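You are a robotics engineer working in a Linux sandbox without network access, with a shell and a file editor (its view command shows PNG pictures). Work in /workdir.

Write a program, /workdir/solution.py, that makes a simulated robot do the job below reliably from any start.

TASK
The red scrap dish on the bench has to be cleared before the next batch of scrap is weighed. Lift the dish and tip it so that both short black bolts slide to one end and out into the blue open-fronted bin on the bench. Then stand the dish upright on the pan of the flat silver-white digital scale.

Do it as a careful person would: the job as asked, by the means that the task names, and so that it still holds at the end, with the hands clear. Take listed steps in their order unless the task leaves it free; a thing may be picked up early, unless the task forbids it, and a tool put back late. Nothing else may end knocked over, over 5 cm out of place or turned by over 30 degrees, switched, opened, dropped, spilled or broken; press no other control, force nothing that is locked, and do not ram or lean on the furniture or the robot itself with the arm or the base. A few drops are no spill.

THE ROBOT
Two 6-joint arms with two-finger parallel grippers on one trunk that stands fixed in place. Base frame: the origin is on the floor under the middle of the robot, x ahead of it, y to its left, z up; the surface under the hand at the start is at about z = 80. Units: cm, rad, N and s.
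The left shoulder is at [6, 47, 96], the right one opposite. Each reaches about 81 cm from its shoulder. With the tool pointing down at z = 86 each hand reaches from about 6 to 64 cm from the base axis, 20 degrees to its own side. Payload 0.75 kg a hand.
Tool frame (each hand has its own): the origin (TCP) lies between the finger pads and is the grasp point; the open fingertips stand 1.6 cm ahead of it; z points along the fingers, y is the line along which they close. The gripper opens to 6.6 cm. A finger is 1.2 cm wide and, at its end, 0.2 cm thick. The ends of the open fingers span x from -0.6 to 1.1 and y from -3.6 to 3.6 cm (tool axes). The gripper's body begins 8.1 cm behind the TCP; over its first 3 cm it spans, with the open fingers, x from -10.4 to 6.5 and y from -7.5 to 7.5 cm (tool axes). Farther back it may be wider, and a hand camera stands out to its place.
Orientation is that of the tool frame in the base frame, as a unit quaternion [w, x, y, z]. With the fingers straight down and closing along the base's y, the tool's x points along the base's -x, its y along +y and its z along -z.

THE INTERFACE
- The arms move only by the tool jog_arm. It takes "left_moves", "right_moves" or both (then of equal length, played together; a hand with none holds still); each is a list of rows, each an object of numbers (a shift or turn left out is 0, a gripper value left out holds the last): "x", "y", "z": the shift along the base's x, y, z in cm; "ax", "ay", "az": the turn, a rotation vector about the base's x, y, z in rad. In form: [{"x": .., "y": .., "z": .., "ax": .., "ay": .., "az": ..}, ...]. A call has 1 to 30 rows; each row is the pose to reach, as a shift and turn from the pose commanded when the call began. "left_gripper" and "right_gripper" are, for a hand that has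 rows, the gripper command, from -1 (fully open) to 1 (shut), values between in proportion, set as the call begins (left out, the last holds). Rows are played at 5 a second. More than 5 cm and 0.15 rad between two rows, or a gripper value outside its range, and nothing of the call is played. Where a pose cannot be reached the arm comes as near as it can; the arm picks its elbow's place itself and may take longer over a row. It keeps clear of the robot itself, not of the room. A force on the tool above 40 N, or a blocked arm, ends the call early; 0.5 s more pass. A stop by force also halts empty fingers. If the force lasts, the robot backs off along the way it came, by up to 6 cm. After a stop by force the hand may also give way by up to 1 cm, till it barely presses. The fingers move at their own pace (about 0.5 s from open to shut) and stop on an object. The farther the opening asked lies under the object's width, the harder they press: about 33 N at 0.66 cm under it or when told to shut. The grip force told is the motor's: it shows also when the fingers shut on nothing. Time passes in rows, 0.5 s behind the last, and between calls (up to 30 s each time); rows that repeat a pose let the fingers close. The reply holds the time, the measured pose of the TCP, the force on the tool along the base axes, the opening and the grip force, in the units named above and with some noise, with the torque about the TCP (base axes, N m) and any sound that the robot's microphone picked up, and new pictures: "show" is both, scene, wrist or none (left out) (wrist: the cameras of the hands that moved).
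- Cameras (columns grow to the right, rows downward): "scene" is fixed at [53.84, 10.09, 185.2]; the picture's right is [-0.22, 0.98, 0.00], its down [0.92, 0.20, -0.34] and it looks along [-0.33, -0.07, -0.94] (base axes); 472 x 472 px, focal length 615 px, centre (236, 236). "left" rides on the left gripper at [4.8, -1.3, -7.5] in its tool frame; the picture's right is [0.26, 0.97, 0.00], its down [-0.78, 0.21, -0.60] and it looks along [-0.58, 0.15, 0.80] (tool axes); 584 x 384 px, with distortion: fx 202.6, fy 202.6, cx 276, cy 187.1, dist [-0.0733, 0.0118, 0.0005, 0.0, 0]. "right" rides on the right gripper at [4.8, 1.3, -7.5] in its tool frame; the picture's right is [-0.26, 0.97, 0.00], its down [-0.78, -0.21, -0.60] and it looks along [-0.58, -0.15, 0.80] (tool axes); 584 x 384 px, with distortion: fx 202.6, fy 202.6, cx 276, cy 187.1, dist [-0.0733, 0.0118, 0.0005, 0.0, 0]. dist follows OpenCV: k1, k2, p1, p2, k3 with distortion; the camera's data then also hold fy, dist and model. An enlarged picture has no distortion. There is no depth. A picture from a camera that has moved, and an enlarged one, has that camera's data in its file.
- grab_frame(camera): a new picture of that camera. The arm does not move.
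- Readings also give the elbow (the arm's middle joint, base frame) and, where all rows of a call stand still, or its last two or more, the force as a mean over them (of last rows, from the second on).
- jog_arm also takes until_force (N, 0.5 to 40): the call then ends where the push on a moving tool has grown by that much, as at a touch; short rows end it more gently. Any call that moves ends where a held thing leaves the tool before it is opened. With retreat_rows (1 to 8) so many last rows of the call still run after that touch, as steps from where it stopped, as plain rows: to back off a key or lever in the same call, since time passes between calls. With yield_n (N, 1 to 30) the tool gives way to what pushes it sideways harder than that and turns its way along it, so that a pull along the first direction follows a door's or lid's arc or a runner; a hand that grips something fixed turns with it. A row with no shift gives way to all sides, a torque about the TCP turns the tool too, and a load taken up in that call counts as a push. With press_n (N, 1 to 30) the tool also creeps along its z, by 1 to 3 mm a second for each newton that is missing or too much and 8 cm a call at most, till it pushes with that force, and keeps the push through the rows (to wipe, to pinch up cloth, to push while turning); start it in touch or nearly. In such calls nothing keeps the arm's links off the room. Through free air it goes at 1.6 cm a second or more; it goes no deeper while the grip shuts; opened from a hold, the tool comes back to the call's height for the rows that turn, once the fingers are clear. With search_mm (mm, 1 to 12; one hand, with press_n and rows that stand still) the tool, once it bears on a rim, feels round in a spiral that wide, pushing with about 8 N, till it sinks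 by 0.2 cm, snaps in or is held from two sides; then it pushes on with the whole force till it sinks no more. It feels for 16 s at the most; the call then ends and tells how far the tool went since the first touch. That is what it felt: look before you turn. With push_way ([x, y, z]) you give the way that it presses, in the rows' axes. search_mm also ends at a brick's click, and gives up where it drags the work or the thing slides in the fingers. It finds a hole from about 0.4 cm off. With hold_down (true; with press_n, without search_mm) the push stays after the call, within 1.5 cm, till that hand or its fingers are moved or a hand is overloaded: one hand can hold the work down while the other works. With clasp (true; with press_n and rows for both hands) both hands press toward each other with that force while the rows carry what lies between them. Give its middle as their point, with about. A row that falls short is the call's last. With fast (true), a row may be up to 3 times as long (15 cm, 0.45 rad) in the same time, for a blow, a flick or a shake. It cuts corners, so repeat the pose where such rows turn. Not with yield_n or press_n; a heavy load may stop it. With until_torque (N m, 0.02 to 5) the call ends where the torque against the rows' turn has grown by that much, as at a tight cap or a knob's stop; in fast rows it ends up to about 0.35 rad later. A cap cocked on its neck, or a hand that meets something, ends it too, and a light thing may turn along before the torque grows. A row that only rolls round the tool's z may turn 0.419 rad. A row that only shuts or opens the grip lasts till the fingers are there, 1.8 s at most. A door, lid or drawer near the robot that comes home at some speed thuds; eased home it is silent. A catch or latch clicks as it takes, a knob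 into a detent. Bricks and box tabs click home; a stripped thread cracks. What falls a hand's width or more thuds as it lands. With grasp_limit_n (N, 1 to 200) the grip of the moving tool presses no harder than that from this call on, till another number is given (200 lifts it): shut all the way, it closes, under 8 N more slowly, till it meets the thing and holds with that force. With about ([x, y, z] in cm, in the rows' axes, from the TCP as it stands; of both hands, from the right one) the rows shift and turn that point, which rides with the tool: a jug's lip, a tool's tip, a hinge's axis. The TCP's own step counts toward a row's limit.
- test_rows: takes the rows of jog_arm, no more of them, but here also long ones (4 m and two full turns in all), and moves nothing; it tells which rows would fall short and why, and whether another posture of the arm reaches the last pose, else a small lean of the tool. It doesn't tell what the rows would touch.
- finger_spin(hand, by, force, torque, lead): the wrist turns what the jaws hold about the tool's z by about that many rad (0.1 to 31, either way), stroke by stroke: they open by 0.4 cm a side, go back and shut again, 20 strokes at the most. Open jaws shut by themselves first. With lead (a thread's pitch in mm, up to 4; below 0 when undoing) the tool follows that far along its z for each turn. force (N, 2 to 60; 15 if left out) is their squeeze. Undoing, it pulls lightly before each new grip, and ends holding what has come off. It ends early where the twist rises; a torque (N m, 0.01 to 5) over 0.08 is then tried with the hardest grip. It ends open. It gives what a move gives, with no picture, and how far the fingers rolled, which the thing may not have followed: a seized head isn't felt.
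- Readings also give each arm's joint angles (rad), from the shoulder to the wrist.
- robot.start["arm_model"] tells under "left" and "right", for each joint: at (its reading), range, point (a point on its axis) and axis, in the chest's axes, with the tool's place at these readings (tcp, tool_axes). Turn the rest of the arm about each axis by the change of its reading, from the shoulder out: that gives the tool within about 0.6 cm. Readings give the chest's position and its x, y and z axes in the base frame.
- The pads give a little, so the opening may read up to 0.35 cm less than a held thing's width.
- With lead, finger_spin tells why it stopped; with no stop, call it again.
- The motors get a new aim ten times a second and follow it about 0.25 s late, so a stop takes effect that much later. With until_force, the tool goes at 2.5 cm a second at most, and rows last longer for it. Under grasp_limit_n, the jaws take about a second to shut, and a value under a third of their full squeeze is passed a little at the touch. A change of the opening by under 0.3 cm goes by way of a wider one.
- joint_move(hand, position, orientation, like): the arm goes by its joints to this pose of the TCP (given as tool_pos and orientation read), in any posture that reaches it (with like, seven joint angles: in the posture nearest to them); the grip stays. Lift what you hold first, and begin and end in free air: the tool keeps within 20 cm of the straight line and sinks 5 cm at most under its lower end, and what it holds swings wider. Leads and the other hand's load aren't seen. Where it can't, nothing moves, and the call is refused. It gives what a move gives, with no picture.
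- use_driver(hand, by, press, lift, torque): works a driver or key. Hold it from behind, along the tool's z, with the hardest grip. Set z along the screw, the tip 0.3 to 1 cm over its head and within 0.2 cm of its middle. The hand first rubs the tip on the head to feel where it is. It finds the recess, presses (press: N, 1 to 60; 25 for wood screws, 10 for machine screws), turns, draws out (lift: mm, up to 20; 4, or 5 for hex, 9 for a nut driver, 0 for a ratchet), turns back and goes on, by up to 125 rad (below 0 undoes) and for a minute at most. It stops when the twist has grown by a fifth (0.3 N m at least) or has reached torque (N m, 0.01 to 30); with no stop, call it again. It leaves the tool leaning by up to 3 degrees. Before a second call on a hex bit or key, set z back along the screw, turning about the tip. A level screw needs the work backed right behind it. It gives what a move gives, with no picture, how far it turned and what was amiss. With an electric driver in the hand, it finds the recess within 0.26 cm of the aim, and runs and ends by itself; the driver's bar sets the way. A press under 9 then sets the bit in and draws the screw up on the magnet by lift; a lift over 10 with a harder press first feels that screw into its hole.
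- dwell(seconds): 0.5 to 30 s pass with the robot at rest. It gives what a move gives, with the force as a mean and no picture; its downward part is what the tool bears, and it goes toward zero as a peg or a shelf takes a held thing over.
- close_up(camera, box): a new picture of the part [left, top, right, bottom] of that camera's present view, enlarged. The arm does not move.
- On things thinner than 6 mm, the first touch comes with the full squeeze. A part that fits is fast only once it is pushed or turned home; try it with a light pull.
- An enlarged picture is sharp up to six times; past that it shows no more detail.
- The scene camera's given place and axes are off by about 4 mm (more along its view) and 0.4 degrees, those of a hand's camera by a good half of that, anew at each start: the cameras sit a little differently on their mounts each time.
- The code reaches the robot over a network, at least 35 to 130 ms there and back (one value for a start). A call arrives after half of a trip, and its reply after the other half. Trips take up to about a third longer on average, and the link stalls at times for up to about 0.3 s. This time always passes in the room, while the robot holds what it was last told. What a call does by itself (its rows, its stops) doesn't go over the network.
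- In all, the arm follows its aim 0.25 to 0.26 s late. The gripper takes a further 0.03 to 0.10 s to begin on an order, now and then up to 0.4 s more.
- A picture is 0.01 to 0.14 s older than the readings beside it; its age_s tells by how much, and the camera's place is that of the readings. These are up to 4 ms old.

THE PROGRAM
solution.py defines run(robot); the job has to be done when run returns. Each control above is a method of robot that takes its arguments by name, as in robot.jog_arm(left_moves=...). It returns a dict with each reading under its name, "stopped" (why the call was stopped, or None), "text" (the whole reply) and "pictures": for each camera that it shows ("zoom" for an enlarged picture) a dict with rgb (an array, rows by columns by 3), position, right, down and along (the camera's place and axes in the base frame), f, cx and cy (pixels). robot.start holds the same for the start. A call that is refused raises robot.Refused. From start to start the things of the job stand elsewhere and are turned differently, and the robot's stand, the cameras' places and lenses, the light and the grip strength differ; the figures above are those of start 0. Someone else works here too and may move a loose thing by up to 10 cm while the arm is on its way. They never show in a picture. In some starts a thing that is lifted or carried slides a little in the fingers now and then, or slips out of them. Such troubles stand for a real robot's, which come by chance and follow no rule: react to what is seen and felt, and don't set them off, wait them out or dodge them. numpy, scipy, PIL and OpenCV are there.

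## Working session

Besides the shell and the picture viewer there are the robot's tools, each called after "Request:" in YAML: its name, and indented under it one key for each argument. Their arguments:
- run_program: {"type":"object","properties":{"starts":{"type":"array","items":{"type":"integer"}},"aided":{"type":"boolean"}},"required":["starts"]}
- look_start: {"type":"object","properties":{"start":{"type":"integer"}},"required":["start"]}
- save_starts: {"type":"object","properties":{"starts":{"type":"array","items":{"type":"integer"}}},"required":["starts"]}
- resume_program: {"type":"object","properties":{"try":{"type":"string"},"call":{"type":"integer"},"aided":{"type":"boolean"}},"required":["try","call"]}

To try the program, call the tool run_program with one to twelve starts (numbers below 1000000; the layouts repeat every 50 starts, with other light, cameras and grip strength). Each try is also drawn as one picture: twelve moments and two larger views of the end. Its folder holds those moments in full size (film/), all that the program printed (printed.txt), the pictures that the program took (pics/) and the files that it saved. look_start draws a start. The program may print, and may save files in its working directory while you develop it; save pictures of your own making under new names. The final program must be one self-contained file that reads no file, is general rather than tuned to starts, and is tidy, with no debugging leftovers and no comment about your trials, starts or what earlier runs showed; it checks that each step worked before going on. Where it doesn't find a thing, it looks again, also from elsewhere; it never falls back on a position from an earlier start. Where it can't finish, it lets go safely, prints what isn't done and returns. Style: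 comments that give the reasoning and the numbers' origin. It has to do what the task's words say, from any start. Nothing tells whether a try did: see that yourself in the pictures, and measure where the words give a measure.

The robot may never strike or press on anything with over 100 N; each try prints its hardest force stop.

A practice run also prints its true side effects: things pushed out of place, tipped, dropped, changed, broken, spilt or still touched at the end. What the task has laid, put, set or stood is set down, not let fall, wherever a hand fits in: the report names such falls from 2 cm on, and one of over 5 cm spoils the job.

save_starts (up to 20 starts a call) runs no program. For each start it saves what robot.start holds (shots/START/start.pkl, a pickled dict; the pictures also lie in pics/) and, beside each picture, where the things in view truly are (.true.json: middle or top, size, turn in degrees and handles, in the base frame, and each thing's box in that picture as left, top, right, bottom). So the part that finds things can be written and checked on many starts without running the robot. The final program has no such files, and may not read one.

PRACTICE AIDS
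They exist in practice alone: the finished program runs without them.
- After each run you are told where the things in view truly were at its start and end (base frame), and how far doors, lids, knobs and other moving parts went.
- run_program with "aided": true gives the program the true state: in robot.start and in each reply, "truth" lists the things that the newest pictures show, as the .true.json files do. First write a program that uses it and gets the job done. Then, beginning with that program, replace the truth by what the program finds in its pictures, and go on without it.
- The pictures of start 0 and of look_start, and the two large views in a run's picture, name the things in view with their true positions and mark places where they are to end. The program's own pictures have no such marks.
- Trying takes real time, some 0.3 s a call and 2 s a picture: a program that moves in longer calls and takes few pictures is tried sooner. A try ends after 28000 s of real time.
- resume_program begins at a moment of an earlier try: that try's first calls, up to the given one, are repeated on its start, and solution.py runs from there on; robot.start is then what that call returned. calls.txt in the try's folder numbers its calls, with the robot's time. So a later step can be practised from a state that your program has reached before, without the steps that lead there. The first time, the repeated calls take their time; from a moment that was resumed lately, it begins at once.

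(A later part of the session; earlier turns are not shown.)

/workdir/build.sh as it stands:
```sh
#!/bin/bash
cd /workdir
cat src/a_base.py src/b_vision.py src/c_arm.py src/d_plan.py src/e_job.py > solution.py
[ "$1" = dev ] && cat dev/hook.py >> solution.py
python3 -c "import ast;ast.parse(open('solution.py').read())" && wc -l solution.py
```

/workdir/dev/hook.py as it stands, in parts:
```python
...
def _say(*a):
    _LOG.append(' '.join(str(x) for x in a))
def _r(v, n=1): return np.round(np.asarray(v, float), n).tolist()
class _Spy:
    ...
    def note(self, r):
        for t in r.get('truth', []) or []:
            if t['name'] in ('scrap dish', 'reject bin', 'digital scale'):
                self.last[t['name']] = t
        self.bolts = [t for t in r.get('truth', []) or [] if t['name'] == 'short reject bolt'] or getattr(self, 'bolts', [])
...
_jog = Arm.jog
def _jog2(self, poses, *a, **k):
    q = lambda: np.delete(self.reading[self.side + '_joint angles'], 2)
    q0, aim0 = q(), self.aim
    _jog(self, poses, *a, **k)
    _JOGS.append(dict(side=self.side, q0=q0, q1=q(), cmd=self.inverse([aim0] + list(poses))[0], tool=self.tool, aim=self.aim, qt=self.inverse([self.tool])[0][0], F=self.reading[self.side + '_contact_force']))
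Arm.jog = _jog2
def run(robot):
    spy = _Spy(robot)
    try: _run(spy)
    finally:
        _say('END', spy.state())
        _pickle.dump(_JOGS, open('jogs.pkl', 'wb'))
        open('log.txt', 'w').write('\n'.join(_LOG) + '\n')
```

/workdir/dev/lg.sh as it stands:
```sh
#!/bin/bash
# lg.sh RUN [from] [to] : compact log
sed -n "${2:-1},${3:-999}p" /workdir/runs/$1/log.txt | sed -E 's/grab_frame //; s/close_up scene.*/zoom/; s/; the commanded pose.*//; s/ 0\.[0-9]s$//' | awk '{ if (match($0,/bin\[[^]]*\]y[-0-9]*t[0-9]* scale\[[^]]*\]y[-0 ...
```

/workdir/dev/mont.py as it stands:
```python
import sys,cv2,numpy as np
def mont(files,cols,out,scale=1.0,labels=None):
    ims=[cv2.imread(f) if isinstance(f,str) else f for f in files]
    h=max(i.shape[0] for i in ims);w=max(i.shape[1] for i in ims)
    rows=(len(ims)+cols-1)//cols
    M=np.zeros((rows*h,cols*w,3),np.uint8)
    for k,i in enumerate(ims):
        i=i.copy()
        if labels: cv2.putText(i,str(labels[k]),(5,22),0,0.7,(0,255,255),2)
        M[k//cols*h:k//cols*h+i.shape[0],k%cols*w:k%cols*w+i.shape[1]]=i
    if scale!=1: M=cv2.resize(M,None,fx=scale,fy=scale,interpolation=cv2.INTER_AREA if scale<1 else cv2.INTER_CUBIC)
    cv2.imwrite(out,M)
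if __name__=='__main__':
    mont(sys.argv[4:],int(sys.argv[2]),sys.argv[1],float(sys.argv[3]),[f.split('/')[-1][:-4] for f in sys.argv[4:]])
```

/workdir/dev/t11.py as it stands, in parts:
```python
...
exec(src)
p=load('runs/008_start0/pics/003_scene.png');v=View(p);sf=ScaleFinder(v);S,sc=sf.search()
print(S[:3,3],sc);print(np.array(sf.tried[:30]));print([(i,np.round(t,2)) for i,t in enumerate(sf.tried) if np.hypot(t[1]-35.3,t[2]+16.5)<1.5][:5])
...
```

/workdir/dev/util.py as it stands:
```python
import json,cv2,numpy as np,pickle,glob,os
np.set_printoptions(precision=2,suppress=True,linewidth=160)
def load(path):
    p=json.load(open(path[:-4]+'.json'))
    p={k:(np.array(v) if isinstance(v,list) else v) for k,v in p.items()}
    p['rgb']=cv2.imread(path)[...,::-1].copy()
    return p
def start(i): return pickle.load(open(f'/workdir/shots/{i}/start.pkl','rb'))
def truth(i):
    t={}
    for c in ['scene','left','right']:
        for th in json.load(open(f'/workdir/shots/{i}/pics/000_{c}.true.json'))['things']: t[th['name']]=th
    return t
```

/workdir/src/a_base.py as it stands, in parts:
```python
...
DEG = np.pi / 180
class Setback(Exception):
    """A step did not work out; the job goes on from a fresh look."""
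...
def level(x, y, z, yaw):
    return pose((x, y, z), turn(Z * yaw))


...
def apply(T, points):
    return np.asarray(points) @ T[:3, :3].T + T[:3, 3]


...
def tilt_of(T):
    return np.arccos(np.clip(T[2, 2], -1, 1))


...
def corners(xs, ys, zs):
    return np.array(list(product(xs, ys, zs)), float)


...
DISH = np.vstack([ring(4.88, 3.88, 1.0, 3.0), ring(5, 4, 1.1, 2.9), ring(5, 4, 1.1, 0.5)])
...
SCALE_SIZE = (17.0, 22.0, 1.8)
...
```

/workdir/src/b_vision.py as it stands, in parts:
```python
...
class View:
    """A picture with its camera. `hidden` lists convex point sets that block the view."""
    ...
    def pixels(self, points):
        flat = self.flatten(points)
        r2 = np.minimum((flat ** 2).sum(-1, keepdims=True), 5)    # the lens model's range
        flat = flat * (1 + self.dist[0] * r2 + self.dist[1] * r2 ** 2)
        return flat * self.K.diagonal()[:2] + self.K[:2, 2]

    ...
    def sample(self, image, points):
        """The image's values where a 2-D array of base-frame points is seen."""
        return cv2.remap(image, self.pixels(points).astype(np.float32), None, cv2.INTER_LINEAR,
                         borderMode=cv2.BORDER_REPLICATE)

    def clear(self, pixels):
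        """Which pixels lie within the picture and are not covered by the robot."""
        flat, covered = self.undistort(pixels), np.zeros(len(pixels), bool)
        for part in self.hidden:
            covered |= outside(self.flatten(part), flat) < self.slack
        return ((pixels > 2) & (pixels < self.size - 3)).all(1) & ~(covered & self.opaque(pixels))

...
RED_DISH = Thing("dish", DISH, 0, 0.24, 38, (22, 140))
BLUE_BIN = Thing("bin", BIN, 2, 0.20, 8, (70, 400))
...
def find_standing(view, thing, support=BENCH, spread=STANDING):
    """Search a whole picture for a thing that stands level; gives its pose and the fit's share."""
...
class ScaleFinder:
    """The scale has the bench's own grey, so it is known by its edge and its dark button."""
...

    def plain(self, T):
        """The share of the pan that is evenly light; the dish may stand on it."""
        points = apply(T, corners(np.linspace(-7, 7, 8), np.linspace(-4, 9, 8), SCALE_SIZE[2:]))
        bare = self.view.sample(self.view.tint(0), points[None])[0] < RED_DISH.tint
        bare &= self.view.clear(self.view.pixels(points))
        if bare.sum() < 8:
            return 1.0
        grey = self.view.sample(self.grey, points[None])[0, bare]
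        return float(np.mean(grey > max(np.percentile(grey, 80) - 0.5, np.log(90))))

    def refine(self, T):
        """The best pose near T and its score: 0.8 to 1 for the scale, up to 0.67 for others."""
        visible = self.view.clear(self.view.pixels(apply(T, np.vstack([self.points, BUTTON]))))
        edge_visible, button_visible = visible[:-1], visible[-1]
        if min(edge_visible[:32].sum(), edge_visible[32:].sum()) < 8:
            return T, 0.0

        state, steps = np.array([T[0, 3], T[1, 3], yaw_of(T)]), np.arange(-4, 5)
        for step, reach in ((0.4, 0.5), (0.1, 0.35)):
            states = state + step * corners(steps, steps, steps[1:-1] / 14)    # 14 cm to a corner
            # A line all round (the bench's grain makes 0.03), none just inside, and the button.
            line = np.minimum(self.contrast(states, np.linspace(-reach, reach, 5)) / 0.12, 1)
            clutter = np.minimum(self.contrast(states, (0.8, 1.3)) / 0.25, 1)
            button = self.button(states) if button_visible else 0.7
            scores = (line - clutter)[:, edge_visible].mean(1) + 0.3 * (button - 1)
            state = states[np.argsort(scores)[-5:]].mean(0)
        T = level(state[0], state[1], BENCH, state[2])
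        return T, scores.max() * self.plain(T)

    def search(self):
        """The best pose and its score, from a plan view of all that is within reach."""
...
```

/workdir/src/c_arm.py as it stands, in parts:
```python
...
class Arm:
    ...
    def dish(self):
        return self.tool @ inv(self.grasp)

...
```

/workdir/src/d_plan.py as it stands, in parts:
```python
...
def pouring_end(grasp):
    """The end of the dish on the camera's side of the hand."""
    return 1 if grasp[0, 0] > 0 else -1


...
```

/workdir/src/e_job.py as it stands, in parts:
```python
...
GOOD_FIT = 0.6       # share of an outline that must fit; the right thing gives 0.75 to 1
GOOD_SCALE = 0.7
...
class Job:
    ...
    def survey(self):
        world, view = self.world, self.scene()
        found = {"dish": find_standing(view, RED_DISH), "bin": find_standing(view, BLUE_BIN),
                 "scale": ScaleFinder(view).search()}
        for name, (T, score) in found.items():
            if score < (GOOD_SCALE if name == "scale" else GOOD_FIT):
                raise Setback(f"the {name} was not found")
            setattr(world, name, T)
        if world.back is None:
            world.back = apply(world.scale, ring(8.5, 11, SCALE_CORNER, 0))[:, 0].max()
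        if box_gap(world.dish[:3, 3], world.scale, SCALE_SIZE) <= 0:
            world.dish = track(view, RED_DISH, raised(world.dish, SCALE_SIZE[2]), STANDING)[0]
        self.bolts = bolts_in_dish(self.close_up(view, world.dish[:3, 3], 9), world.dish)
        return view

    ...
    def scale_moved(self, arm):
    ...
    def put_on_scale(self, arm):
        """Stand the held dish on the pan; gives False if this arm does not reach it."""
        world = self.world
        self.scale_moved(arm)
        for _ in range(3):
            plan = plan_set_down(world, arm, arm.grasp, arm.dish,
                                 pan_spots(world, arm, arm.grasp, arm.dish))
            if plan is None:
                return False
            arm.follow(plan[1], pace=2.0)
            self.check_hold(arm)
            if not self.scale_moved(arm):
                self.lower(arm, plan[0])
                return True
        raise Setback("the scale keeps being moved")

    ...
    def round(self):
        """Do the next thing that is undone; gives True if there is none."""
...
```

Request:
run_program:
  starts: [2,3,4,5,6,7,8,9]
  aided: true

```text
start 2: the program ran to its end; ended at 110 s after 87 calls; force stops 0; side effects: none; picture: runs/010_start2/film.png
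truly, at the start (base frame, cm): scrap dish middle [40.0, 0.0, 81.5], turned -90.0 degrees; reject bin middle [37.4, 22.4, 83.7], turned 133.0 degrees; short reject bolt middle [40.0, 1.5, 81.6], turned -90.0 degrees; short reject bolt middle [40.0, -1.5, 81.6], turned -90.0 degrees; digital scale pan top [42.8, -22.0, 81.8], turned -90.0 degrees; digital scale tare button middle [32.4, -27.5, 81.9], slid to -0.0 (shut 0.0, open 0.2); digital scale middle [41.0, -22.0, 80.9], turned -90.0 degrees; flange bolt middle [59.5, 11.0, 82.6], turned -67.0 degrees; flange bolt middle [59.5, 6.5, 82.6], turned -44.0 degrees; flange bolt middle [59.5, 15.5, 82.6], turned -90.0 degrees
truly, at the end (base frame, cm): scrap dish middle [41.5, -21.7, 83.3], turned -87.0 degrees; reject bin middle [37.4, 22.4, 83.7], turned 133.0 degrees; short reject bolt middle [42.7, 23.9, 81.3], turned 97.0 degrees; short reject bolt middle [39.4, 24.4, 81.2], turned 45.0 degrees; digital scale pan top [42.8, -22.0, 81.8], turned -90.0 degrees; digital scale tare button middle [32.4, -27.5, 81.9], slid to -0.0 (shut 0.0, open 0.2); digital scale middle [41.0, -22.0, 80.9], turned -90.0 degrees
truly, parts that move: digital scale tare button slides from 0 (shut) to 2 (open) mm: -0 at the start, -0 to -0 on the way, -0 at the end; left nest clamp turns from 0 (shut) to 100 (open) degrees: 0 at the start, 0 to 0 on the way, 0 at the end; right bench drawer slides from 0 (shut) to 330 (open) mm: 0 at the start, 0 to 0 on the way, 0 at the end
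Done: the bolts are in the bin and the dish stands on the scale.

start 3: the program ran to its end; ended at 172 s after 100 calls; force stops 0; side effects: none; picture: runs/010_start3/film.png
truly, at the start (base frame, cm): scrap dish middle [35.0, 0.0, 81.5], turned -90.0 degrees; reject bin middle [38.8, 20.0, 83.7], turned 61.0 degrees; short reject bolt middle [35.0, 1.5, 81.6], turned -90.0 degrees; short reject bolt middle [35.0, -1.5, 81.6], turned -90.0 degrees; digital scale pan top [37.8, -22.0, 81.8], turned -90.0 degrees; digital scale tare button middle [27.4, -27.5, 81.9], slid to -0.0 (shut 0.0, open 0.2); digital scale middle [36.0, -22.0, 80.9], turned -90.0 degrees; flange bolt middle [54.5, 11.0, 82.6], turned -67.0 degrees; flange bolt middle [54.5, 15.5, 82.6], turned -90.0 degrees; flange bolt middle [54.5, 6.5, 82.6], turned -44.0 degrees; left nest clamp middle [60.5, -11.9, 88.2], turned to 0.0 degrees (shut 0.0, open 100.0); alignment pin middle [54.5, -5.0, 82.7], turned -70.0 degrees; alignment pin middle [54.5, -1.5, 82.7], turned -90.0 degrees; flange bolt middle [58.0, 11.0, 82.6], turned 2.0 degrees; flange bolt middle [58.0, 15.5, 82.6], turned -21.0 degrees; flange bolt middle [58.0, 6.5, 82.6], turned 25.0 degrees
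truly, at the end (base frame, cm): scrap dish middle [37.6, -22.6, 83.3], turned -89.0 degrees; reject bin middle [38.7, 19.9, 83.7], turned 62.0 degrees; short reject bolt middle [30.8, 19.6, 81.4], turned 115.0 degrees; short reject bolt middle [32.3, 18.9, 81.7], turned 104.0 degrees; digital scale pan top [37.8, -22.0, 81.8], turned -90.0 degrees; digital scale tare button middle [27.4, -27.5, 81.9], slid to -0.0 (shut 0.0, open 0.2); digital scale middle [36.0, -22.0, 80.9], turned -90.0 degrees
truly, parts that move: digital scale tare button slides from 0 (shut) to 2 (open) mm: -0 at the start, -0 to -0 on the way, -0 at the end; left nest clamp turns from 0 (shut) to 100 (open) degrees: 0 at the start, 0 to 0 on the way, 0 at the end; test bolt turns from 0 (shut) to 790 (open) degrees: 0 at the start, 0 to 0 on the way, 0 at the end; right bench drawer slides from 0 (shut) to 330 (open) mm: 0 at the start, 0 to 0 on the way, 0 at the end
Setback: the dish has been moved.
Setback: the scale was not found.
Setback: the scale was not found.
Setback: the scale was not found.
Setback: the scale was not found.
Setback: the scale was not found.
Setback: the scale was not found.
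Setback: the scale was not found.
Setback: the scale was not found.
Setback: the scale was not found.
Not done.

start 4: the program ran to its end; ended at 189 s after 133 calls; force stops 0; side effects: none; picture: runs/010_start4/film.png
truly, at the start (base frame, cm): scrap dish middle [40.0, -5.0, 81.5], turned -90.0 degrees; reject bin middle [36.9, 20.8, 83.7], turned -179.0 degrees; short reject bolt middle [40.0, -3.5, 81.6], turned -90.0 degrees; short reject bolt middle [40.0, -6.5, 81.6], turned -90.0 degrees; digital scale pan top [42.8, -27.0, 81.8], turned -90.0 degrees; digital scale tare button middle [32.4, -32.5, 81.9], slid to -0.0 (shut 0.0, open 0.2); digital scale middle [41.0, -27.0, 80.9], turned -90.0 degrees; left nest clamp middle [65.5, -16.9, 88.2], turned to 0.0 degrees (shut 0.0, open 100.0); alignment pin middle [59.5, -10.0, 82.7], turned -70.0 degrees; flange bolt middle [59.5, 10.5, 82.6], turned -90.0 degrees; flange bolt middle [59.5, 6.0, 82.6], turned -67.0 degrees; alignment pin middle [59.5, -6.5, 82.7], turned -90.0 degrees; flange bolt middle [59.5, 1.5, 82.6], turned -44.0 degrees
truly, at the end (base frame, cm): scrap dish middle [43.8, -27.9, 83.3], turned -98.0 degrees; reject bin middle [36.9, 20.8, 83.7], turned -179.0 degrees; short reject bolt middle [35.5, 16.7, 81.2], turned -46.0 degrees; short reject bolt middle [33.2, 15.1, 81.2], turned -179.0 degrees; digital scale pan top [42.8, -27.0, 81.8], turned -90.0 degrees; digital scale tare button middle [32.4, -32.5, 81.9], slid to -0.0 (shut 0.0, open 0.2); digital scale middle [41.0, -27.0, 80.9], turned -90.0 degrees
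truly, parts that move: digital scale tare button slides from 0 (shut) to 2 (open) mm: -0 at the start, -0 to -0 on the way, -0 at the end; left nest clamp turns from 0 (shut) to 100 (open) degrees: 0 at the start, 0 to 0 on the way, 0 at the end; scanner trigger slides from 0 (shut) to 4 (open) mm: -0 at the start, -0 to -0 on the way, -0 at the end
Setback: the dish is not where it was.
Setback: the scale is not where it was.
Setback: the scale was not found.
Setback: the scale was not found.
Setback: the scale was not found.
Setback: the scale was not found.
Setback: the scale was not found.
Setback: the scale was not found.
Setback: the scale was not found.
Setback: the scale was not found.
Not done.

start 5: the program ran to its end; ended at 127 s after 97 calls; force stops 0; side effects: none; picture: runs/010_start5/film.png
truly, at the start (base frame, cm): scrap dish middle [35.0, -5.0, 81.5], turned -90.0 degrees; reject bin middle [38.0, 24.8, 83.7], turned -98.0 degrees; short reject bolt middle [35.0, -3.5, 81.6], turned -90.0 degrees; short reject bolt middle [35.0, -6.5, 81.6], turned -90.0 degrees; digital scale pan top [37.8, -27.0, 81.8], turned -90.0 degrees; digital scale middle [36.0, -27.0, 80.9], turned -90.0 degrees; digital scale tare button middle [27.4, -32.5, 81.9], slid to -0.0 (shut 0.0, open 0.2); left nest clamp middle [60.5, -16.9, 88.2], turned to 0.0 degrees (shut 0.0, open 100.0); alignment pin middle [54.5, -10.0, 82.7], turned -70.0 degrees; alignment pin middle [54.5, -6.5, 82.7], turned -90.0 degrees; flange bolt middle [54.5, 10.5, 82.6], turned -90.0 degrees; flange bolt middle [54.5, 6.0, 82.6], turned -67.0 degrees; flange bolt middle [54.5, 1.5, 82.6], turned -44.0 degrees; direction switch middle [61.4, 34.0, 107.5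], slid to 0.0 (shut 0.0, open 1.2); flange bolt middle [58.0, 10.5, 82.6], turned -21.0 degrees; flange bolt middle [58.0, 6.0, 82.6], turned 2.0 degrees
truly, at the end (base frame, cm): scrap dish middle [37.2, -26.9, 83.3], turned -85.0 degrees; reject bin middle [38.0, 24.8, 83.7], turned -98.0 degrees; short reject bolt middle [44.0, 24.0, 81.7], turned -100.0 degrees; short reject bolt middle [39.0, 20.6, 81.2], turned -86.0 degrees; digital scale pan top [37.8, -27.0, 81.8], turned -90.0 degrees; digital scale tare button middle [27.4, -32.5, 81.9], slid to -0.0 (shut 0.0, open 0.2); digital scale middle [36.0, -27.0, 80.9], turned -90.0 degrees
truly, parts that move: digital scale tare button slides from 0 (shut) to 2 (open) mm: -0 at the start, -0 to -0 on the way, -0 at the end; left nest clamp turns from 0 (shut) to 100 (open) degrees: 0 at the start, 0 to 0 on the way, 0 at the end; direction switch slides from 0 (shut) to 12 (open) mm: 0 at the start, 0 to 0 on the way, 0 at the end; test bolt turns from 0 (shut) to 790 (open) degrees: 0 at the start, 0 to 0 on the way, 0 at the end; right bench drawer slides from 0 (shut) to 330 (open) mm: 0 at the start, 0 to 0 on the way, 0 at the end
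Setback: the dish has been moved.
Done: the bolts are in the bin and the dish stands on the scale.

start 6: the program ran to its end; ended at 122 s after 86 calls; force stops 0; side effects: none; picture: runs/010_start6/film.png
truly, at the start (base frame, cm): scrap dish middle [35.0, 0.0, 81.5], turned -90.0 degrees; reject bin middle [34.7, 22.4, 83.7], turned -100.0 degrees; short reject bolt middle [35.0, 1.5, 81.6], turned -90.0 degrees; short reject bolt middle [35.0, -1.5, 81.6], turned -90.0 degrees; digital scale pan top [37.8, -22.0, 81.8], turned -90.0 degrees; digital scale middle [36.0, -22.0, 80.9], turned -90.0 degrees; digital scale tare button middle [27.4, -27.5, 81.9], slid to -0.0 (shut 0.0, open 0.2); direction switch middle [61.4, 39.0, 107.5], slid to 0.0 (shut 0.0, open 1.2); flange bolt middle [54.5, 15.5, 82.6], turned -90.0 degrees; flange bolt middle [54.5, 11.0, 82.6], turned -67.0 degrees; flange bolt middle [54.5, 6.5, 82.6], turned -44.0 degrees; battery pack middle [62.0, 42.0, 111.9], turned -90.0 degrees; flange bolt middle [58.0, 15.5, 82.6], turned -21.0 degrees; flange bolt middle [58.0, 11.0, 82.6], turned 2.0 degrees; test bolt middle [60.0, 27.5, 85.6], turned to 0.0 degrees (shut 0.0, open 790.0); flange bolt middle [58.0, 6.5, 82.6], turned 25.0 degrees
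truly, at the end (base frame, cm): scrap dish middle [38.0, -23.6, 83.3], turned -96.0 degrees; reject bin middle [34.7, 22.3, 83.7], turned -100.0 degrees; short reject bolt middle [40.7, 25.9, 81.2], turned -60.0 degrees; short reject bolt middle [35.8, 19.9, 81.2], turned 0.0 degrees; digital scale pan top [37.8, -22.0, 81.8], turned -90.0 degrees; digital scale tare button middle [27.4, -27.5, 81.9], slid to -0.0 (shut 0.0, open 0.2); digital scale middle [36.0, -22.0, 80.9], turned -90.0 degrees
truly, parts that move: digital scale tare button slides from 0 (shut) to 2 (open) mm: -0 at the start, -0 to -0 on the way, -0 at the end; direction switch slides from 0 (shut) to 12 (open) mm: 0 at the start, 0 to 0 on the way, 0 at the end; test bolt turns from 0 (shut) to 790 (open) degrees: 0 at the start, 0 to 0 on the way, 0 at the end; left nest clamp turns from 0 (shut) to 100 (open) degrees: 0 at the start, 0 to 0 on the way, 0 at the end; right bench drawer slides from 0 (shut) to 330 (open) mm: 0 at the start, 0 to 0 on the way, 0 at the end
Done: the bolts are in the bin and the dish stands on the scale.

start 7: the program ran to its end; ended at 188 s after 132 calls; force stops 0; side effects: none; picture: runs/010_start7/film.png
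truly, at the start (base frame, cm): scrap dish middle [35.0, 5.0, 81.5], turned -90.0 degrees; reject bin middle [37.5, 33.5, 83.7], turned -151.0 degrees; short reject bolt middle [35.0, 6.5, 81.6], turned -90.0 degrees; short reject bolt middle [35.0, 3.5, 81.6], turned -90.0 degrees; digital scale pan top [37.8, -17.0, 81.8], turned -90.0 degrees; digital scale middle [36.0, -17.0, 80.9], turned -90.0 degrees; digital scale tare button middle [27.4, -22.5, 81.9], slid to -0.0 (shut 0.0, open 0.2); left nest clamp middle [60.5, -6.9, 88.2], turned to 0.0 degrees (shut 0.0, open 100.0); direction switch middle [61.4, 44.0, 107.5], slid to 0.0 (shut 0.0, open 1.2); alignment pin middle [54.5, 0.0, 82.7], turned -70.0 degrees; flange bolt middle [54.5, 20.5, 82.6], turned -90.0 degrees; flange bolt middle [54.5, 16.0, 82.6], turned -67.0 degrees; alignment pin middle [54.5, 3.5, 82.7], turned -90.0 degrees; battery pack middle [62.0, 47.0, 111.9], turned -90.0 degrees; flange bolt middle [54.5, 11.5, 82.6], turned -44.0 degrees; flange bolt middle [58.0, 20.5, 82.6], turned -21.0 degrees
truly, at the end (base frame, cm): scrap dish middle [37.4, -16.1, 83.3], turned -91.0 degrees; reject bin middle [37.5, 33.5, 83.7], turned -151.0 degrees; short reject bolt middle [40.8, 37.0, 81.2], turned -131.0 degrees; short reject bolt middle [38.6, 39.6, 81.7], turned 161.0 degrees; digital scale pan top [37.8, -17.0, 81.8], turned -90.0 degrees; digital scale tare button middle [27.4, -22.5, 81.9], slid to -0.0 (shut 0.0, open 0.2); digital scale middle [36.0, -17.0, 80.9], turned -90.0 degrees
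truly, parts that move: digital scale tare button slides from 0 (shut) to 2 (open) mm: -0 at the start, -0 to -0 on the way, -0 at the end; left nest clamp turns from 0 (shut) to 100 (open) degrees: 0 at the start, 0 to 0 on the way, 0 at the end; direction switch slides from 0 (shut) to 12 (open) mm: 0 at the start, 0 to 0 on the way, 0 at the end; test bolt turns from 0 (shut) to 790 (open) degrees: 0 at the start, 0 to 0 on the way, 0 at the end; scanner trigger slides from 0 (shut) to 4 (open) mm: -0 at the start, -0 to -0 on the way, -0 at the end
Setback: the dish is not where it was.
Setback: the dish is not in the fingers.
Setback: the scale is not where it was.
Done: the bolts are in the bin and the dish stands on the scale.

start 8: the program ran to its end; ended at 133 s after 89 calls; force stops 0; side effects: none; picture: runs/010_start8/film.png
truly, at the start (base frame, cm): scrap dish middle [35.0, 0.0, 81.5], turned -90.0 degrees; reject bin middle [34.8, 31.4, 83.7], turned 124.0 degrees; short reject bolt middle [35.0, 1.5, 81.6], turned -90.0 degrees; short reject bolt middle [35.0, -1.5, 81.6], turned -90.0 degrees; digital scale pan top [37.8, -22.0, 81.8], turned -90.0 degrees; digital scale middle [36.0, -22.0, 80.9], turned -90.0 degrees; digital scale tare button middle [27.4, -27.5, 81.9], slid to -0.0 (shut 0.0, open 0.2); left nest clamp middle [60.5, -11.9, 88.2], turned to 0.0 degrees (shut 0.0, open 100.0); alignment pin middle [54.5, -5.0, 82.7], turned -70.0 degrees; alignment pin middle [54.5, -1.5, 82.7], turned -90.0 degrees; flange bolt middle [54.5, 11.0, 82.6], turned -67.0 degrees; flange bolt middle [54.5, 15.5, 82.6], turned -90.0 degrees; flange bolt middle [54.5, 6.5, 82.6], turned -44.0 degrees; flange bolt middle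 [58.0, 11.0, 82.6], turned 2.0 degrees; flange bolt middle [58.0, 15.5, 82.6], turned -21.0 degrees; flange bolt middle [58.0, 6.5, 82.6], turned 25.0 degrees
truly, at the end (base frame, cm): scrap dish middle [37.5, -21.4, 83.3], turned -85.0 degrees; reject bin middle [34.8, 31.3, 83.7], turned 124.0 degrees; short reject bolt middle [33.1, 26.8, 81.4], turned -103.0 degrees; short reject bolt middle [40.2, 32.2, 81.2], turned 105.0 degrees; digital scale pan top [37.8, -22.0, 81.8], turned -90.0 degrees; digital scale tare button middle [27.4, -27.5, 81.9], slid to -0.0 (shut 0.0, open 0.2); digital scale middle [36.0, -22.0, 80.9], turned -90.0 degrees
truly, parts that move: digital scale tare button slides from 0 (shut) to 2 (open) mm: -0 at the start, -0 to -0 on the way, -0 at the end; left nest clamp turns from 0 (shut) to 100 (open) degrees: 0 at the start, 0 to 0 on the way, 0 at the end; left bench drawer slides from 0 (shut) to 330 (open) mm: 0 at the start, 0 to 0 on the way, 0 at the end; test bolt turns from 0 (shut) to 790 (open) degrees: 0 at the start, 0 to 0 on the way, 0 at the end; right bench drawer slides from 0 (shut) to 330 (open) mm: 0 at the start, 0 to 0 on the way, 0 at the end
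Setback: the scale was not found.
Setback: the scale was not found.
Setback: the scale was not found.
Setback: the scale was not found.
Setback: the scale was not found.
Setback: the scale was not found.
Setback: the scale was not found.
Setback: the scale was not found.
Setback: the scale was not found.
Setback: the scale was not found.
Not done.

start 9: the program ran to its end; ended at 125 s after 89 calls; force stops 0; side effects: none; picture: runs/010_start9/film.png
truly, at the start (base frame, cm): scrap dish middle [35.0, 0.0, 81.5], turned -90.0 degrees; reject bin middle [36.1, 34.2, 83.7], turned -95.0 degrees; short reject bolt middle [35.0, 1.5, 81.6], turned -90.0 degrees; short reject bolt middle [35.0, -1.5, 81.6], turned -90.0 degrees; digital scale pan top [37.8, -22.0, 81.8], turned -90.0 degrees; digital scale middle [36.0, -22.0, 80.9], turned -90.0 degrees; digital scale tare button middle [27.4, -27.5, 81.9], slid to -0.0 (shut 0.0, open 0.2); flange bolt middle [54.5, 11.0, 82.6], turned -67.0 degrees; flange bolt middle [54.5, 15.5, 82.6], turned -90.0 degrees; alignment pin middle [54.5, -5.0, 82.7], turned -70.0 degrees; left nest clamp middle [60.5, -11.9, 88.2], turned to 0.0 degrees (shut 0.0, open 100.0); flange bolt middle [54.5, 6.5, 82.6], turned -44.0 degrees; alignment pin middle [54.5, -1.5, 82.7], turned -90.0 degrees; flange bolt middle [58.0, 11.0, 82.6], turned 2.0 degrees; flange bolt middle [58.0, 15.5, 82.6], turned -21.0 degrees; flange bolt middle [58.0, 6.5, 82.6], turned 25.0 degrees
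truly, at the end (base frame, cm): scrap dish middle [37.6, -21.9, 83.3], turned -95.0 degrees; reject bin middle [36.1, 34.2, 83.7], turned -95.0 degrees; short reject bolt middle [37.4, 33.4, 81.2], turned -156.0 degrees; short reject bolt middle [37.7, 36.1, 81.7], turned -128.0 degrees; digital scale pan top [37.8, -22.0, 81.8], turned -90.0 degrees; digital scale tare button middle [27.4, -27.5, 81.9], slid to -0.0 (shut 0.0, open 0.2); digital scale middle [36.0, -22.0, 80.9], turned -90.0 degrees
truly, parts that move: digital scale tare button slides from 0 (shut) to 2 (open) mm: -0 at the start, -0 to -0 on the way, -0 at the end; left nest clamp turns from 0 (shut) to 100 (open) degrees: 0 at the start, 0 to 0 on the way, 0 at the end; test bolt turns from 0 (shut) to 790 (open) degrees: 0 at the start, 0 to 0 on the way, 0 at the end; left bench drawer slides from 0 (shut) to 330 (open) mm: 0 at the start, 0 to 0 on the way, 0 at the end; right bench drawer slides from 0 (shut) to 330 (open) mm: 0 at the start, 0 to 0 on the way, 0 at the end
Done: the bolts are in the bin and the dish stands on the scale.
```

```bash
cd /workdir && cat > dev/fr.py <<'EOF'
import sys;sys.path.insert(0,'dev')
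from util import *
np.set_printoptions(precision=1)
for f in sorted(glob.glob(f'runs/{sys.argv[1]}_*/jogs.pkl')):
    J=pickle.load(open(f,'rb'))
    for side in ('left','right'):
        s=f[9:16]+side[0]
        for j in range(6):
            E={1:[],-1:[]}
            for r in J:
                if r['side']!=side: continue
                c=r['cmd'][:,j];d=np.diff(c)
                if abs(r['q1'][j]-r['q0'][j])>0.015 and (np.all(d>-1e-4) or np.all(d<1e-4)):
                    E[int(np.sign(r['q1'][j]-r['q0'][j]))].append(1000*(r['q1'][j]-c[-1]))
            s+=' |'+' '.join(f"{np.median(E[k]):4.0f}±{np.std(E[k]):2.0f}" if E[k] else '   -   ' for k in (1,-1))
        print(s)
EOF
python3 dev/fr.py 010; for s in 3 4 5 7; do echo == $s; dev/lg.sh 010_start$s | grep -B4 '!!!' | grep -v 'find_standing' | awk '/scale was not found/{n++} n<1' | cut -c1-150; done
```

```text
start2/l |  -0± 1    9± 6 | -24± 2   14± 7 |   9±13   35± 4 | -33±12  -21±13 | -13± 7    3± 7 |  16± 9   18±12
start2/r |  -5± 2    9± 1 | -15± 2    9± 7 |   8±16   18±10 | -39± 2  -25±15 |  -7± 7    4± 8 |  24±12   35±13
start3/l |  -6± 5    5± 7 | -14± 5   30± 9 | -10± 8   16± 6 | -32±11    2±21 |   3± 3   15±10 |  12±16   21±17
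start3/r |   1± 4   10± 0 | -18± 2   12±11 |   1±12   15± 6 | -45± 9  -32±21 |   3± 3   10± 4 |  34±15   52±16
start4/l |  -2± 4    6± 6 | -22± 3    7± 7 |  11±17   30± 5 | -42±19  -13±18 |  -9± 6    4±10 |  11±19   24±21
start4/r |   3± 2   10± 2 | -17± 3   14± 7 |   4±11   15± 8 | -42±11  -23±14 |   2± 6    5± 7 |  28±10   28±16
start5/l |  -4± 8    2± 7 | -17± 4   22± 9 | -19±16   22±10 | -40±14    2±26 |   3± 8   13±15 |  10±19   35±20
start5/r |   1± 4   10± 1 | -16± 2   17± 4 |  -5± 9   16± 7 | -43± 6  -25±15 |  -4± 3    8± 4 |  28±13   37±17
start6/l |  -5± 7   13± 8 | -16± 3   29± 9 |  -8± 7   17± 4 | -52±23    7±30 |   4± 3   12± 9 |  33±22   54±30
start6/r |   1± 4   11± 4 | -21± 2    9± 6 |   9±16   21± 8 | -42± 8  -28±14 |  -5± 2    7± 7 |  26±13   32±16
start7/l |   1± 4    8± 4 | -15± 2   17± 4 |   3± 8   16±10 | -50±17  -37±23 |  -4± 6    8± 5 |  15±21   56±24
start7/r |   2± 3    9± 2 | -23± 3   18± 7 |   7±14   15± 9 | -48±10  -35±22 |   3± 7    4±10 |  37±14   58±22
start8/l |   0± 5   10±10 | -21± 4   12± 9 |   5±11   18± 1 | -52±22   -9±21 |  -1± 5   10± 7 |  18±27   30±28
start8/r |  -2± 2   11± 1 | -23± 3   13±11 |   3±12   13± 5 | -61±15  -37±26 |  -6± 3   10± 4 |  41±27   51±17
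start9/l |  -5± 8    8± 8 | -18± 3   25± 8 |  -1±16   24± 3 | -31±14    2±24 |  -5± 2    7±16 |  27±22   27±19
start9/r |  -1± 6   10± 1 | -23± 2    3± 9 |   4±13   17± 8 | -45± 3  -32±18 |  -3± 5    3± 6 |  36±14   49±12
== 3
 = track dish [33.3,-0.3,80.6]y85t2 1.00
 54 r 3 t 88.4 [37.23,-2.29,88.27] F [-2.4,-2.5,4.8] q [0.55,0.66,2.13] w 2.43 0.0  
 55 right dish[38.5,-0.9,81.5]y-94t0 
 = track dish [38.9,-0.3,80.8]y84t3 1.00
!!! the dish has been moved
--
 92 scene dish[37.6,-22.6,83.3]y-89t0 
 = search [44.6,-2.3,80.0]y1t0 0.37 4.1s
== 4
 = track dish [42.6,-5.8,80.6]y97t4 1.00
 53 r 2 t 80.2 [38.17,-7.86,85.68] F [-13.4,-10.7,1.0] q [0.6,0.71,1.77] w 2.4 0.1  
 54 right dish[48.4,-9.7,81.5]y-89t0 
 = track dish [42.6,-5.8,80.6]y97t4 0.00
!!! the dish is not where it was
--
 = check_hold [-1.7,3.7,2.5] lean 30 roll -1 twist 1
> put_on_scale right
 71 scene dish[47.8,-10.2,83.1]y-89t2 
 = search [45.7,-5.6,80.0]y-1t0 0.45 2.6s
!!! the scale is not where it was
--
 126 scene dish[43.8,-27.9,83.3]y-98t0 
 = search [37.0,-5.9,80.0]y-180t0 0.38 2.8s
== 5
 = track dish [35.1,-0.4,80.1]y93t5 1.00
 57 r 2 t 82.0 [31.65,-2.25,86.14] F [2.7,3.0,6.0] q [0.7,0.68,1.94] w 2.39 0.1  
 58 right dish[30.3,-5.5,81.5]y-83t0 
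 = track dish [30.5,-5.5,80.4]y93t4 1.00
!!! the dish has been moved
== 7
 = track dish [36.1,4.0,80.8]y94t3 1.00
 49 r 2 t 82.8 [32.46,2.28,88.57] F [1.5,2.3,6.9] q [0.54,0.68,2.11] w 2.41 0.0  
 50 right dish[38.9,-0.5,81.5]y-87t0 
 = track dish [42.6,4.2,75.5]y136t2 0.16
!!! the dish is not where it was
--
 63 right dish[40.3,-2.1,81.5]y-87t0 
 = track dish [41.2,-2.2,80.9]y93t2 1.00
 64 r 5 t 102.7 [37.48,-3.89,83.36] F [-6.0,-6.0,4.3] q [0.72,0.64,1.78] w 0.19 23.5  
 65 r 5 t 104.3 [36.96,-4.41,84.86] F [0.2,0.4,-10.2] q [0.64,0.72,1.88] w 0.46 0.3  
!!! the dish is not in the fingers
--
 = check_hold [-1.4,4.3,2.3] lean 31 roll -1 twist 1
> put_on_scale right
 83 scene dish[40.4,-3.0,82.9]y-83t3 
 = search None 0.00 3.0s
!!! the scale is not where it was
```

```bash
cd /workdir && dev/lg.sh 010_start7 | awk '/^ 64 r/{p=1} p{print; n++} n>12{exit}'; ls runs/010_start{3,4,7,8}/pics/*scene.png | tr '\n' ' ' | sed 's/runs.010_start//g; s/.pics.//g; s/_scene.png//g'
```

```text
 64 r 5 t 102.7 [37.48,-3.89,83.36] F [-6.0,-6.0,4.3] q [0.72,0.64,1.78] w 0.19 23.5  
 65 r 5 t 104.3 [36.96,-4.41,84.86] F [0.2,0.4,-10.2] q [0.64,0.72,1.88] w 0.46 0.3  
!!! the dish is not in the fingers
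> round
 66 r 5 t 106.1 [37.0,-4.36,85.12] F [-0.4,-0.1,-8.8] q [0.64,0.72,1.88] w 2.42 0.1  
 67 r 6 t 107.9 [37.28,-4.02,93.05] F [0.0,1.3,-8.3] q [0.53,0.9,2.04] w 2.42 0.0  
 68 r 14 t 111.4 [17.19,-23.7,112.27] F [5.8,10.7,6.7] q [0.0,1.77,1.13] w 2.42 0.0  
 69 scene dish[40.2,-2.4,81.5]y-83t0 
 = find_standing dish [40.9,-1.7,80.0]y97t0 1.00
 = find_standing bin [38.2,34.3,80.0]y-152t0 1.00
 = search [36.4,-16.4,80.0]y-91t0 0.82 3.3s
 70 zoom
 = bolts_in_dish []
3000 3003 3023 3028 3030 3059 3070 3087 3090 3109 3110 3111 3112 3113 3114 3115 3116 3117 4000 4003 4019 4023 4025 4055 4068 4084 4105 4124 4127 4146 4147 4148 4149 4150 4151 4152 4153 7000 7003 7019 7023 7025 7053 7064 7083 7099 7117 7132 7135 7150 8000 8003 8019 8023 8025 8055 8071 8074 8093 8094 8095 8096 8097 8098 8099 8100 8101 8102 
```

```bash
cd /workdir && python3 dev/mont.py dev/m.png 3 1.0 runs/010_start3/pics/109_scene.png runs/010_start8/pics/093_scene.png runs/010_start4/pics/084_scene.png runs/010_start7/pics/099_scene.png runs/010_start3/pics/090_scene.png runs/010_start8/pics/074_scene.png runs/010_start3/pics/030_scene.png runs/010_start8/pics/025_scene.png runs/010_start4/pics/025_scene.png
```

```text
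(no output)
```

View /workdir/dev/m.png

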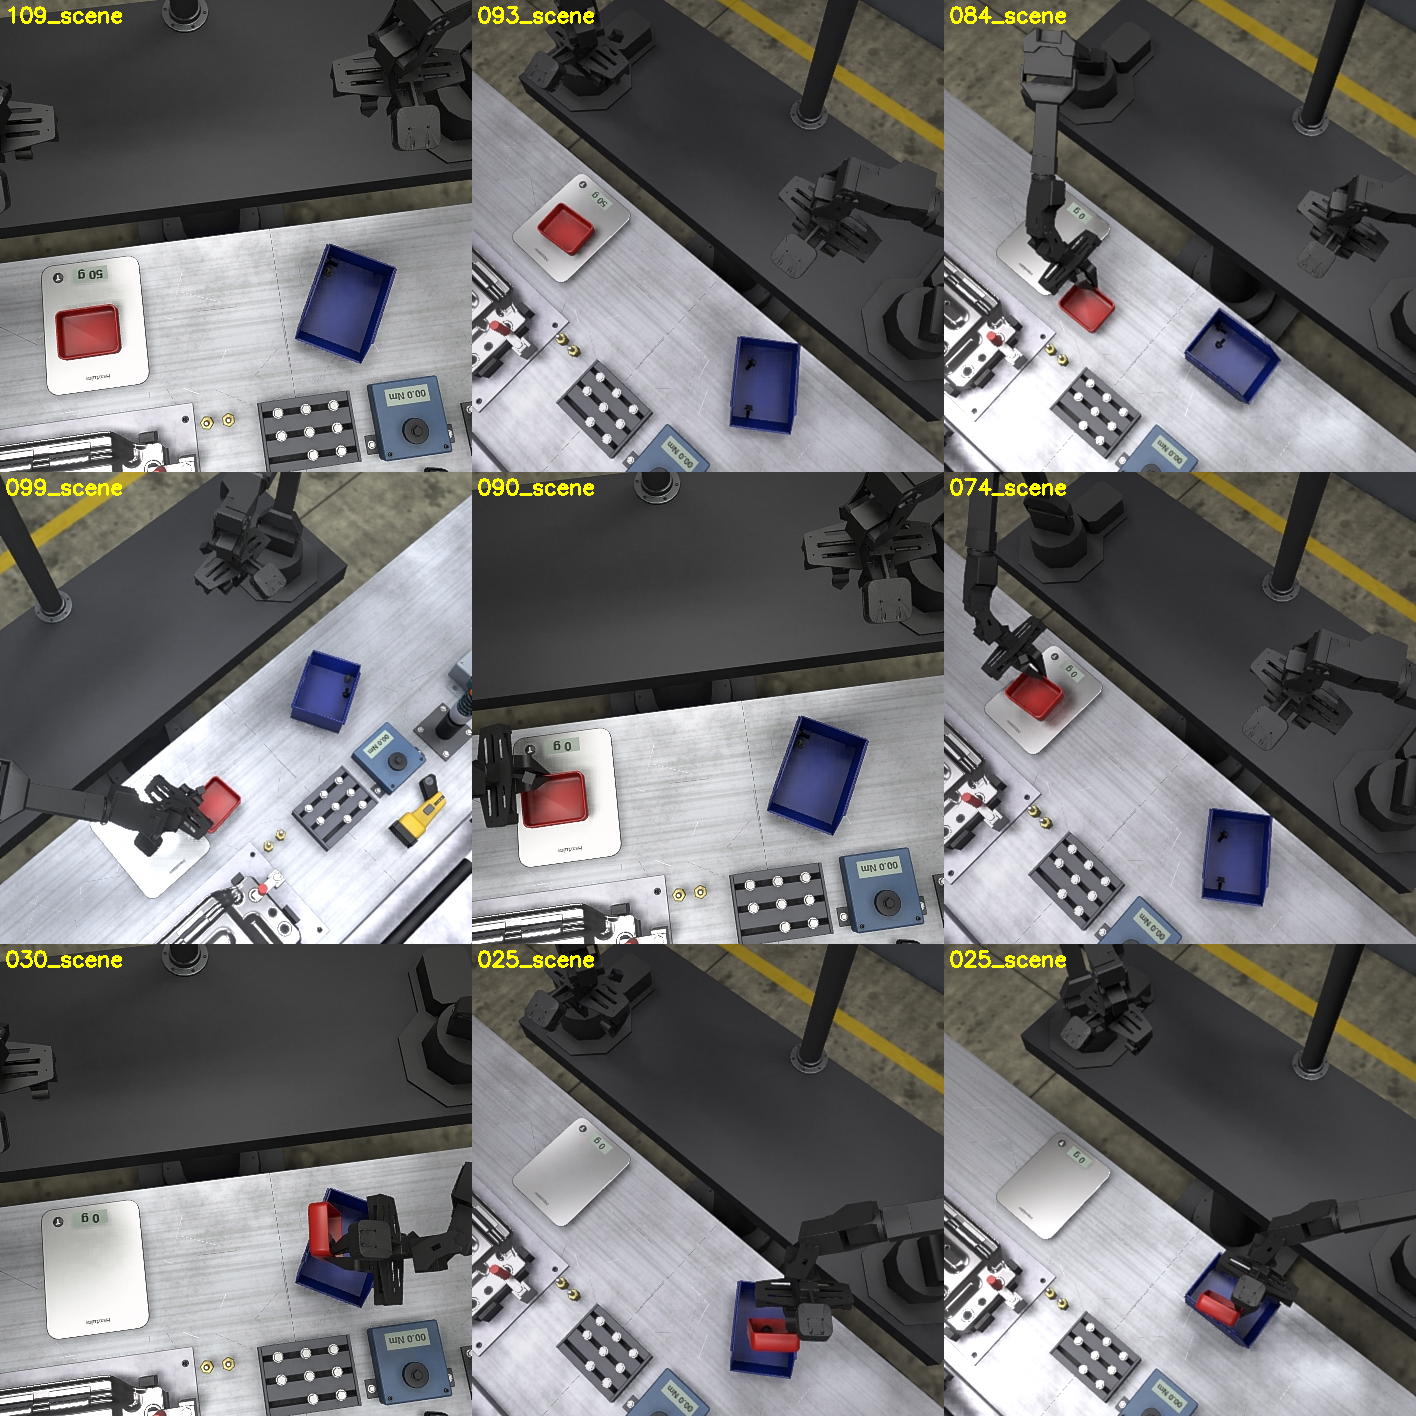

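```bash
cd /workdir && python3 - <<'EOF'
p='src/b_vision.py';s=open(p).read()
old=s[s.index("    def plain(self, T):"):s.index("    def refine(self, T):")]
new='''    def plain(self, T):
        """The share of the uncovered pan that is evenly light."""
        points = apply(T, corners(np.linspace(-7, 7, 8), np.linspace(-4, 9, 8), SCALE_SIZE[2:]))
        grey = self.view.sample(self.grey, points[None])[0]
        grey = grey[self.view.clear(self.view.pixels(points))]
        if len(grey) < 8:
            return 1.0
        return float(np.mean(grey > max(np.percentile(grey, 80) - 0.5, np.log(90))))

'''
s=s.replace(old,new);open(p,'w').write(s)
p='src/e_job.py';s=open(p).read()
old=s[s.index("        found = {\"dish\""):s.index("        if world.back is None:")]
new='''        found = {"dish": find_standing(view, RED_DISH), "bin": find_standing(view, BLUE_BIN)}
        for name, (T, score) in found.items():
            if score < GOOD_FIT:
                raise Setback(f"the {name} was not found")
            setattr(world, name, T)
        view.hidden.append(apply(world.dish, DISH))
        T, score = ScaleFinder(view).search()
        view.hidden.pop()
        if score < GOOD_SCALE:
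            raise Setback("the scale was not found")
        world.scale = T
'''
s=s.replace(old,new)
s=s.replace("        world = self.world\n        self.scale_moved(arm)\n","        world = self.world\n")
open(p,'w').write(s)
p='dev/hook.py';s=open(p).read()
s=s.replace("    _jog(self, poses, *a, **k)\n","""    _jog(self, poses, *a, **k)
    if self.grasp is not None and tilt_of(self.dish) > 1.0 and 'truth' in self.robot.start:
        self.robot.note(self.robot._robot.grab_frame(camera='scene')); L = self.robot.last
        if 'reject bin' in L:
            B = level(*L['reject bin']['centre'][:2], 80, L['reject bin']['yaw'] * DEG); e = pouring_end(self.grasp)
            lip = np.array(L['scrap dish']['centre']) + self.dish[:3, :3] @ (5 * e, 0, 1.5)
            w = apply(inv(B), lip); rd = apply(inv(B), apply(self.dish, (5 * e, 0, 3))); am = apply(inv(B), apply(self.aim @ inv(self.grasp), (5 * e, 0, 3)))
            _say('LIP tilt', round(np.degrees(tilt_of(self.dish))), L['scrap dish']['tilt'], 'true', _r(w), 'read', _r(rd), 'aim', _r(am), 'axis', _r(B[:3, :3].T @ self.dish[:3, 1], 2), 'bolts', [_r(apply(inv(B), b['centre'])) for b in self.robot.bolts])
""")
open(p,'w').write(s)
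EOF
./build.sh dev; cat > dev/t15.py <<'EOF'
import sys,time;sys.path.insert(0,'dev')
from util import *
exec(''.join(open(f'src/{n}.py').read() for n in ('a_base','b_vision','c_arm','d_plan')))
for f in ['runs/010_start3/pics/109_scene.png','runs/010_start8/pics/093_scene.png','runs/010_start4/pics/146_scene.png']:
    v=View(load(f),[],0.02);D,_=find_standing(v,RED_DISH);v.hidden.append(apply(D,DISH));S,sc=ScaleFinder(v).search();print(S[:3,3],sc)
EOF
python3 dev/t15.py
```

```text
1196 solution.py
[ 36.1  -22.86  80.  ] 0.96395373
[ 36.2  -21.52  80.  ] 0.91262454
[ 41.14 -27.12  80.  ] 0.8491806
```

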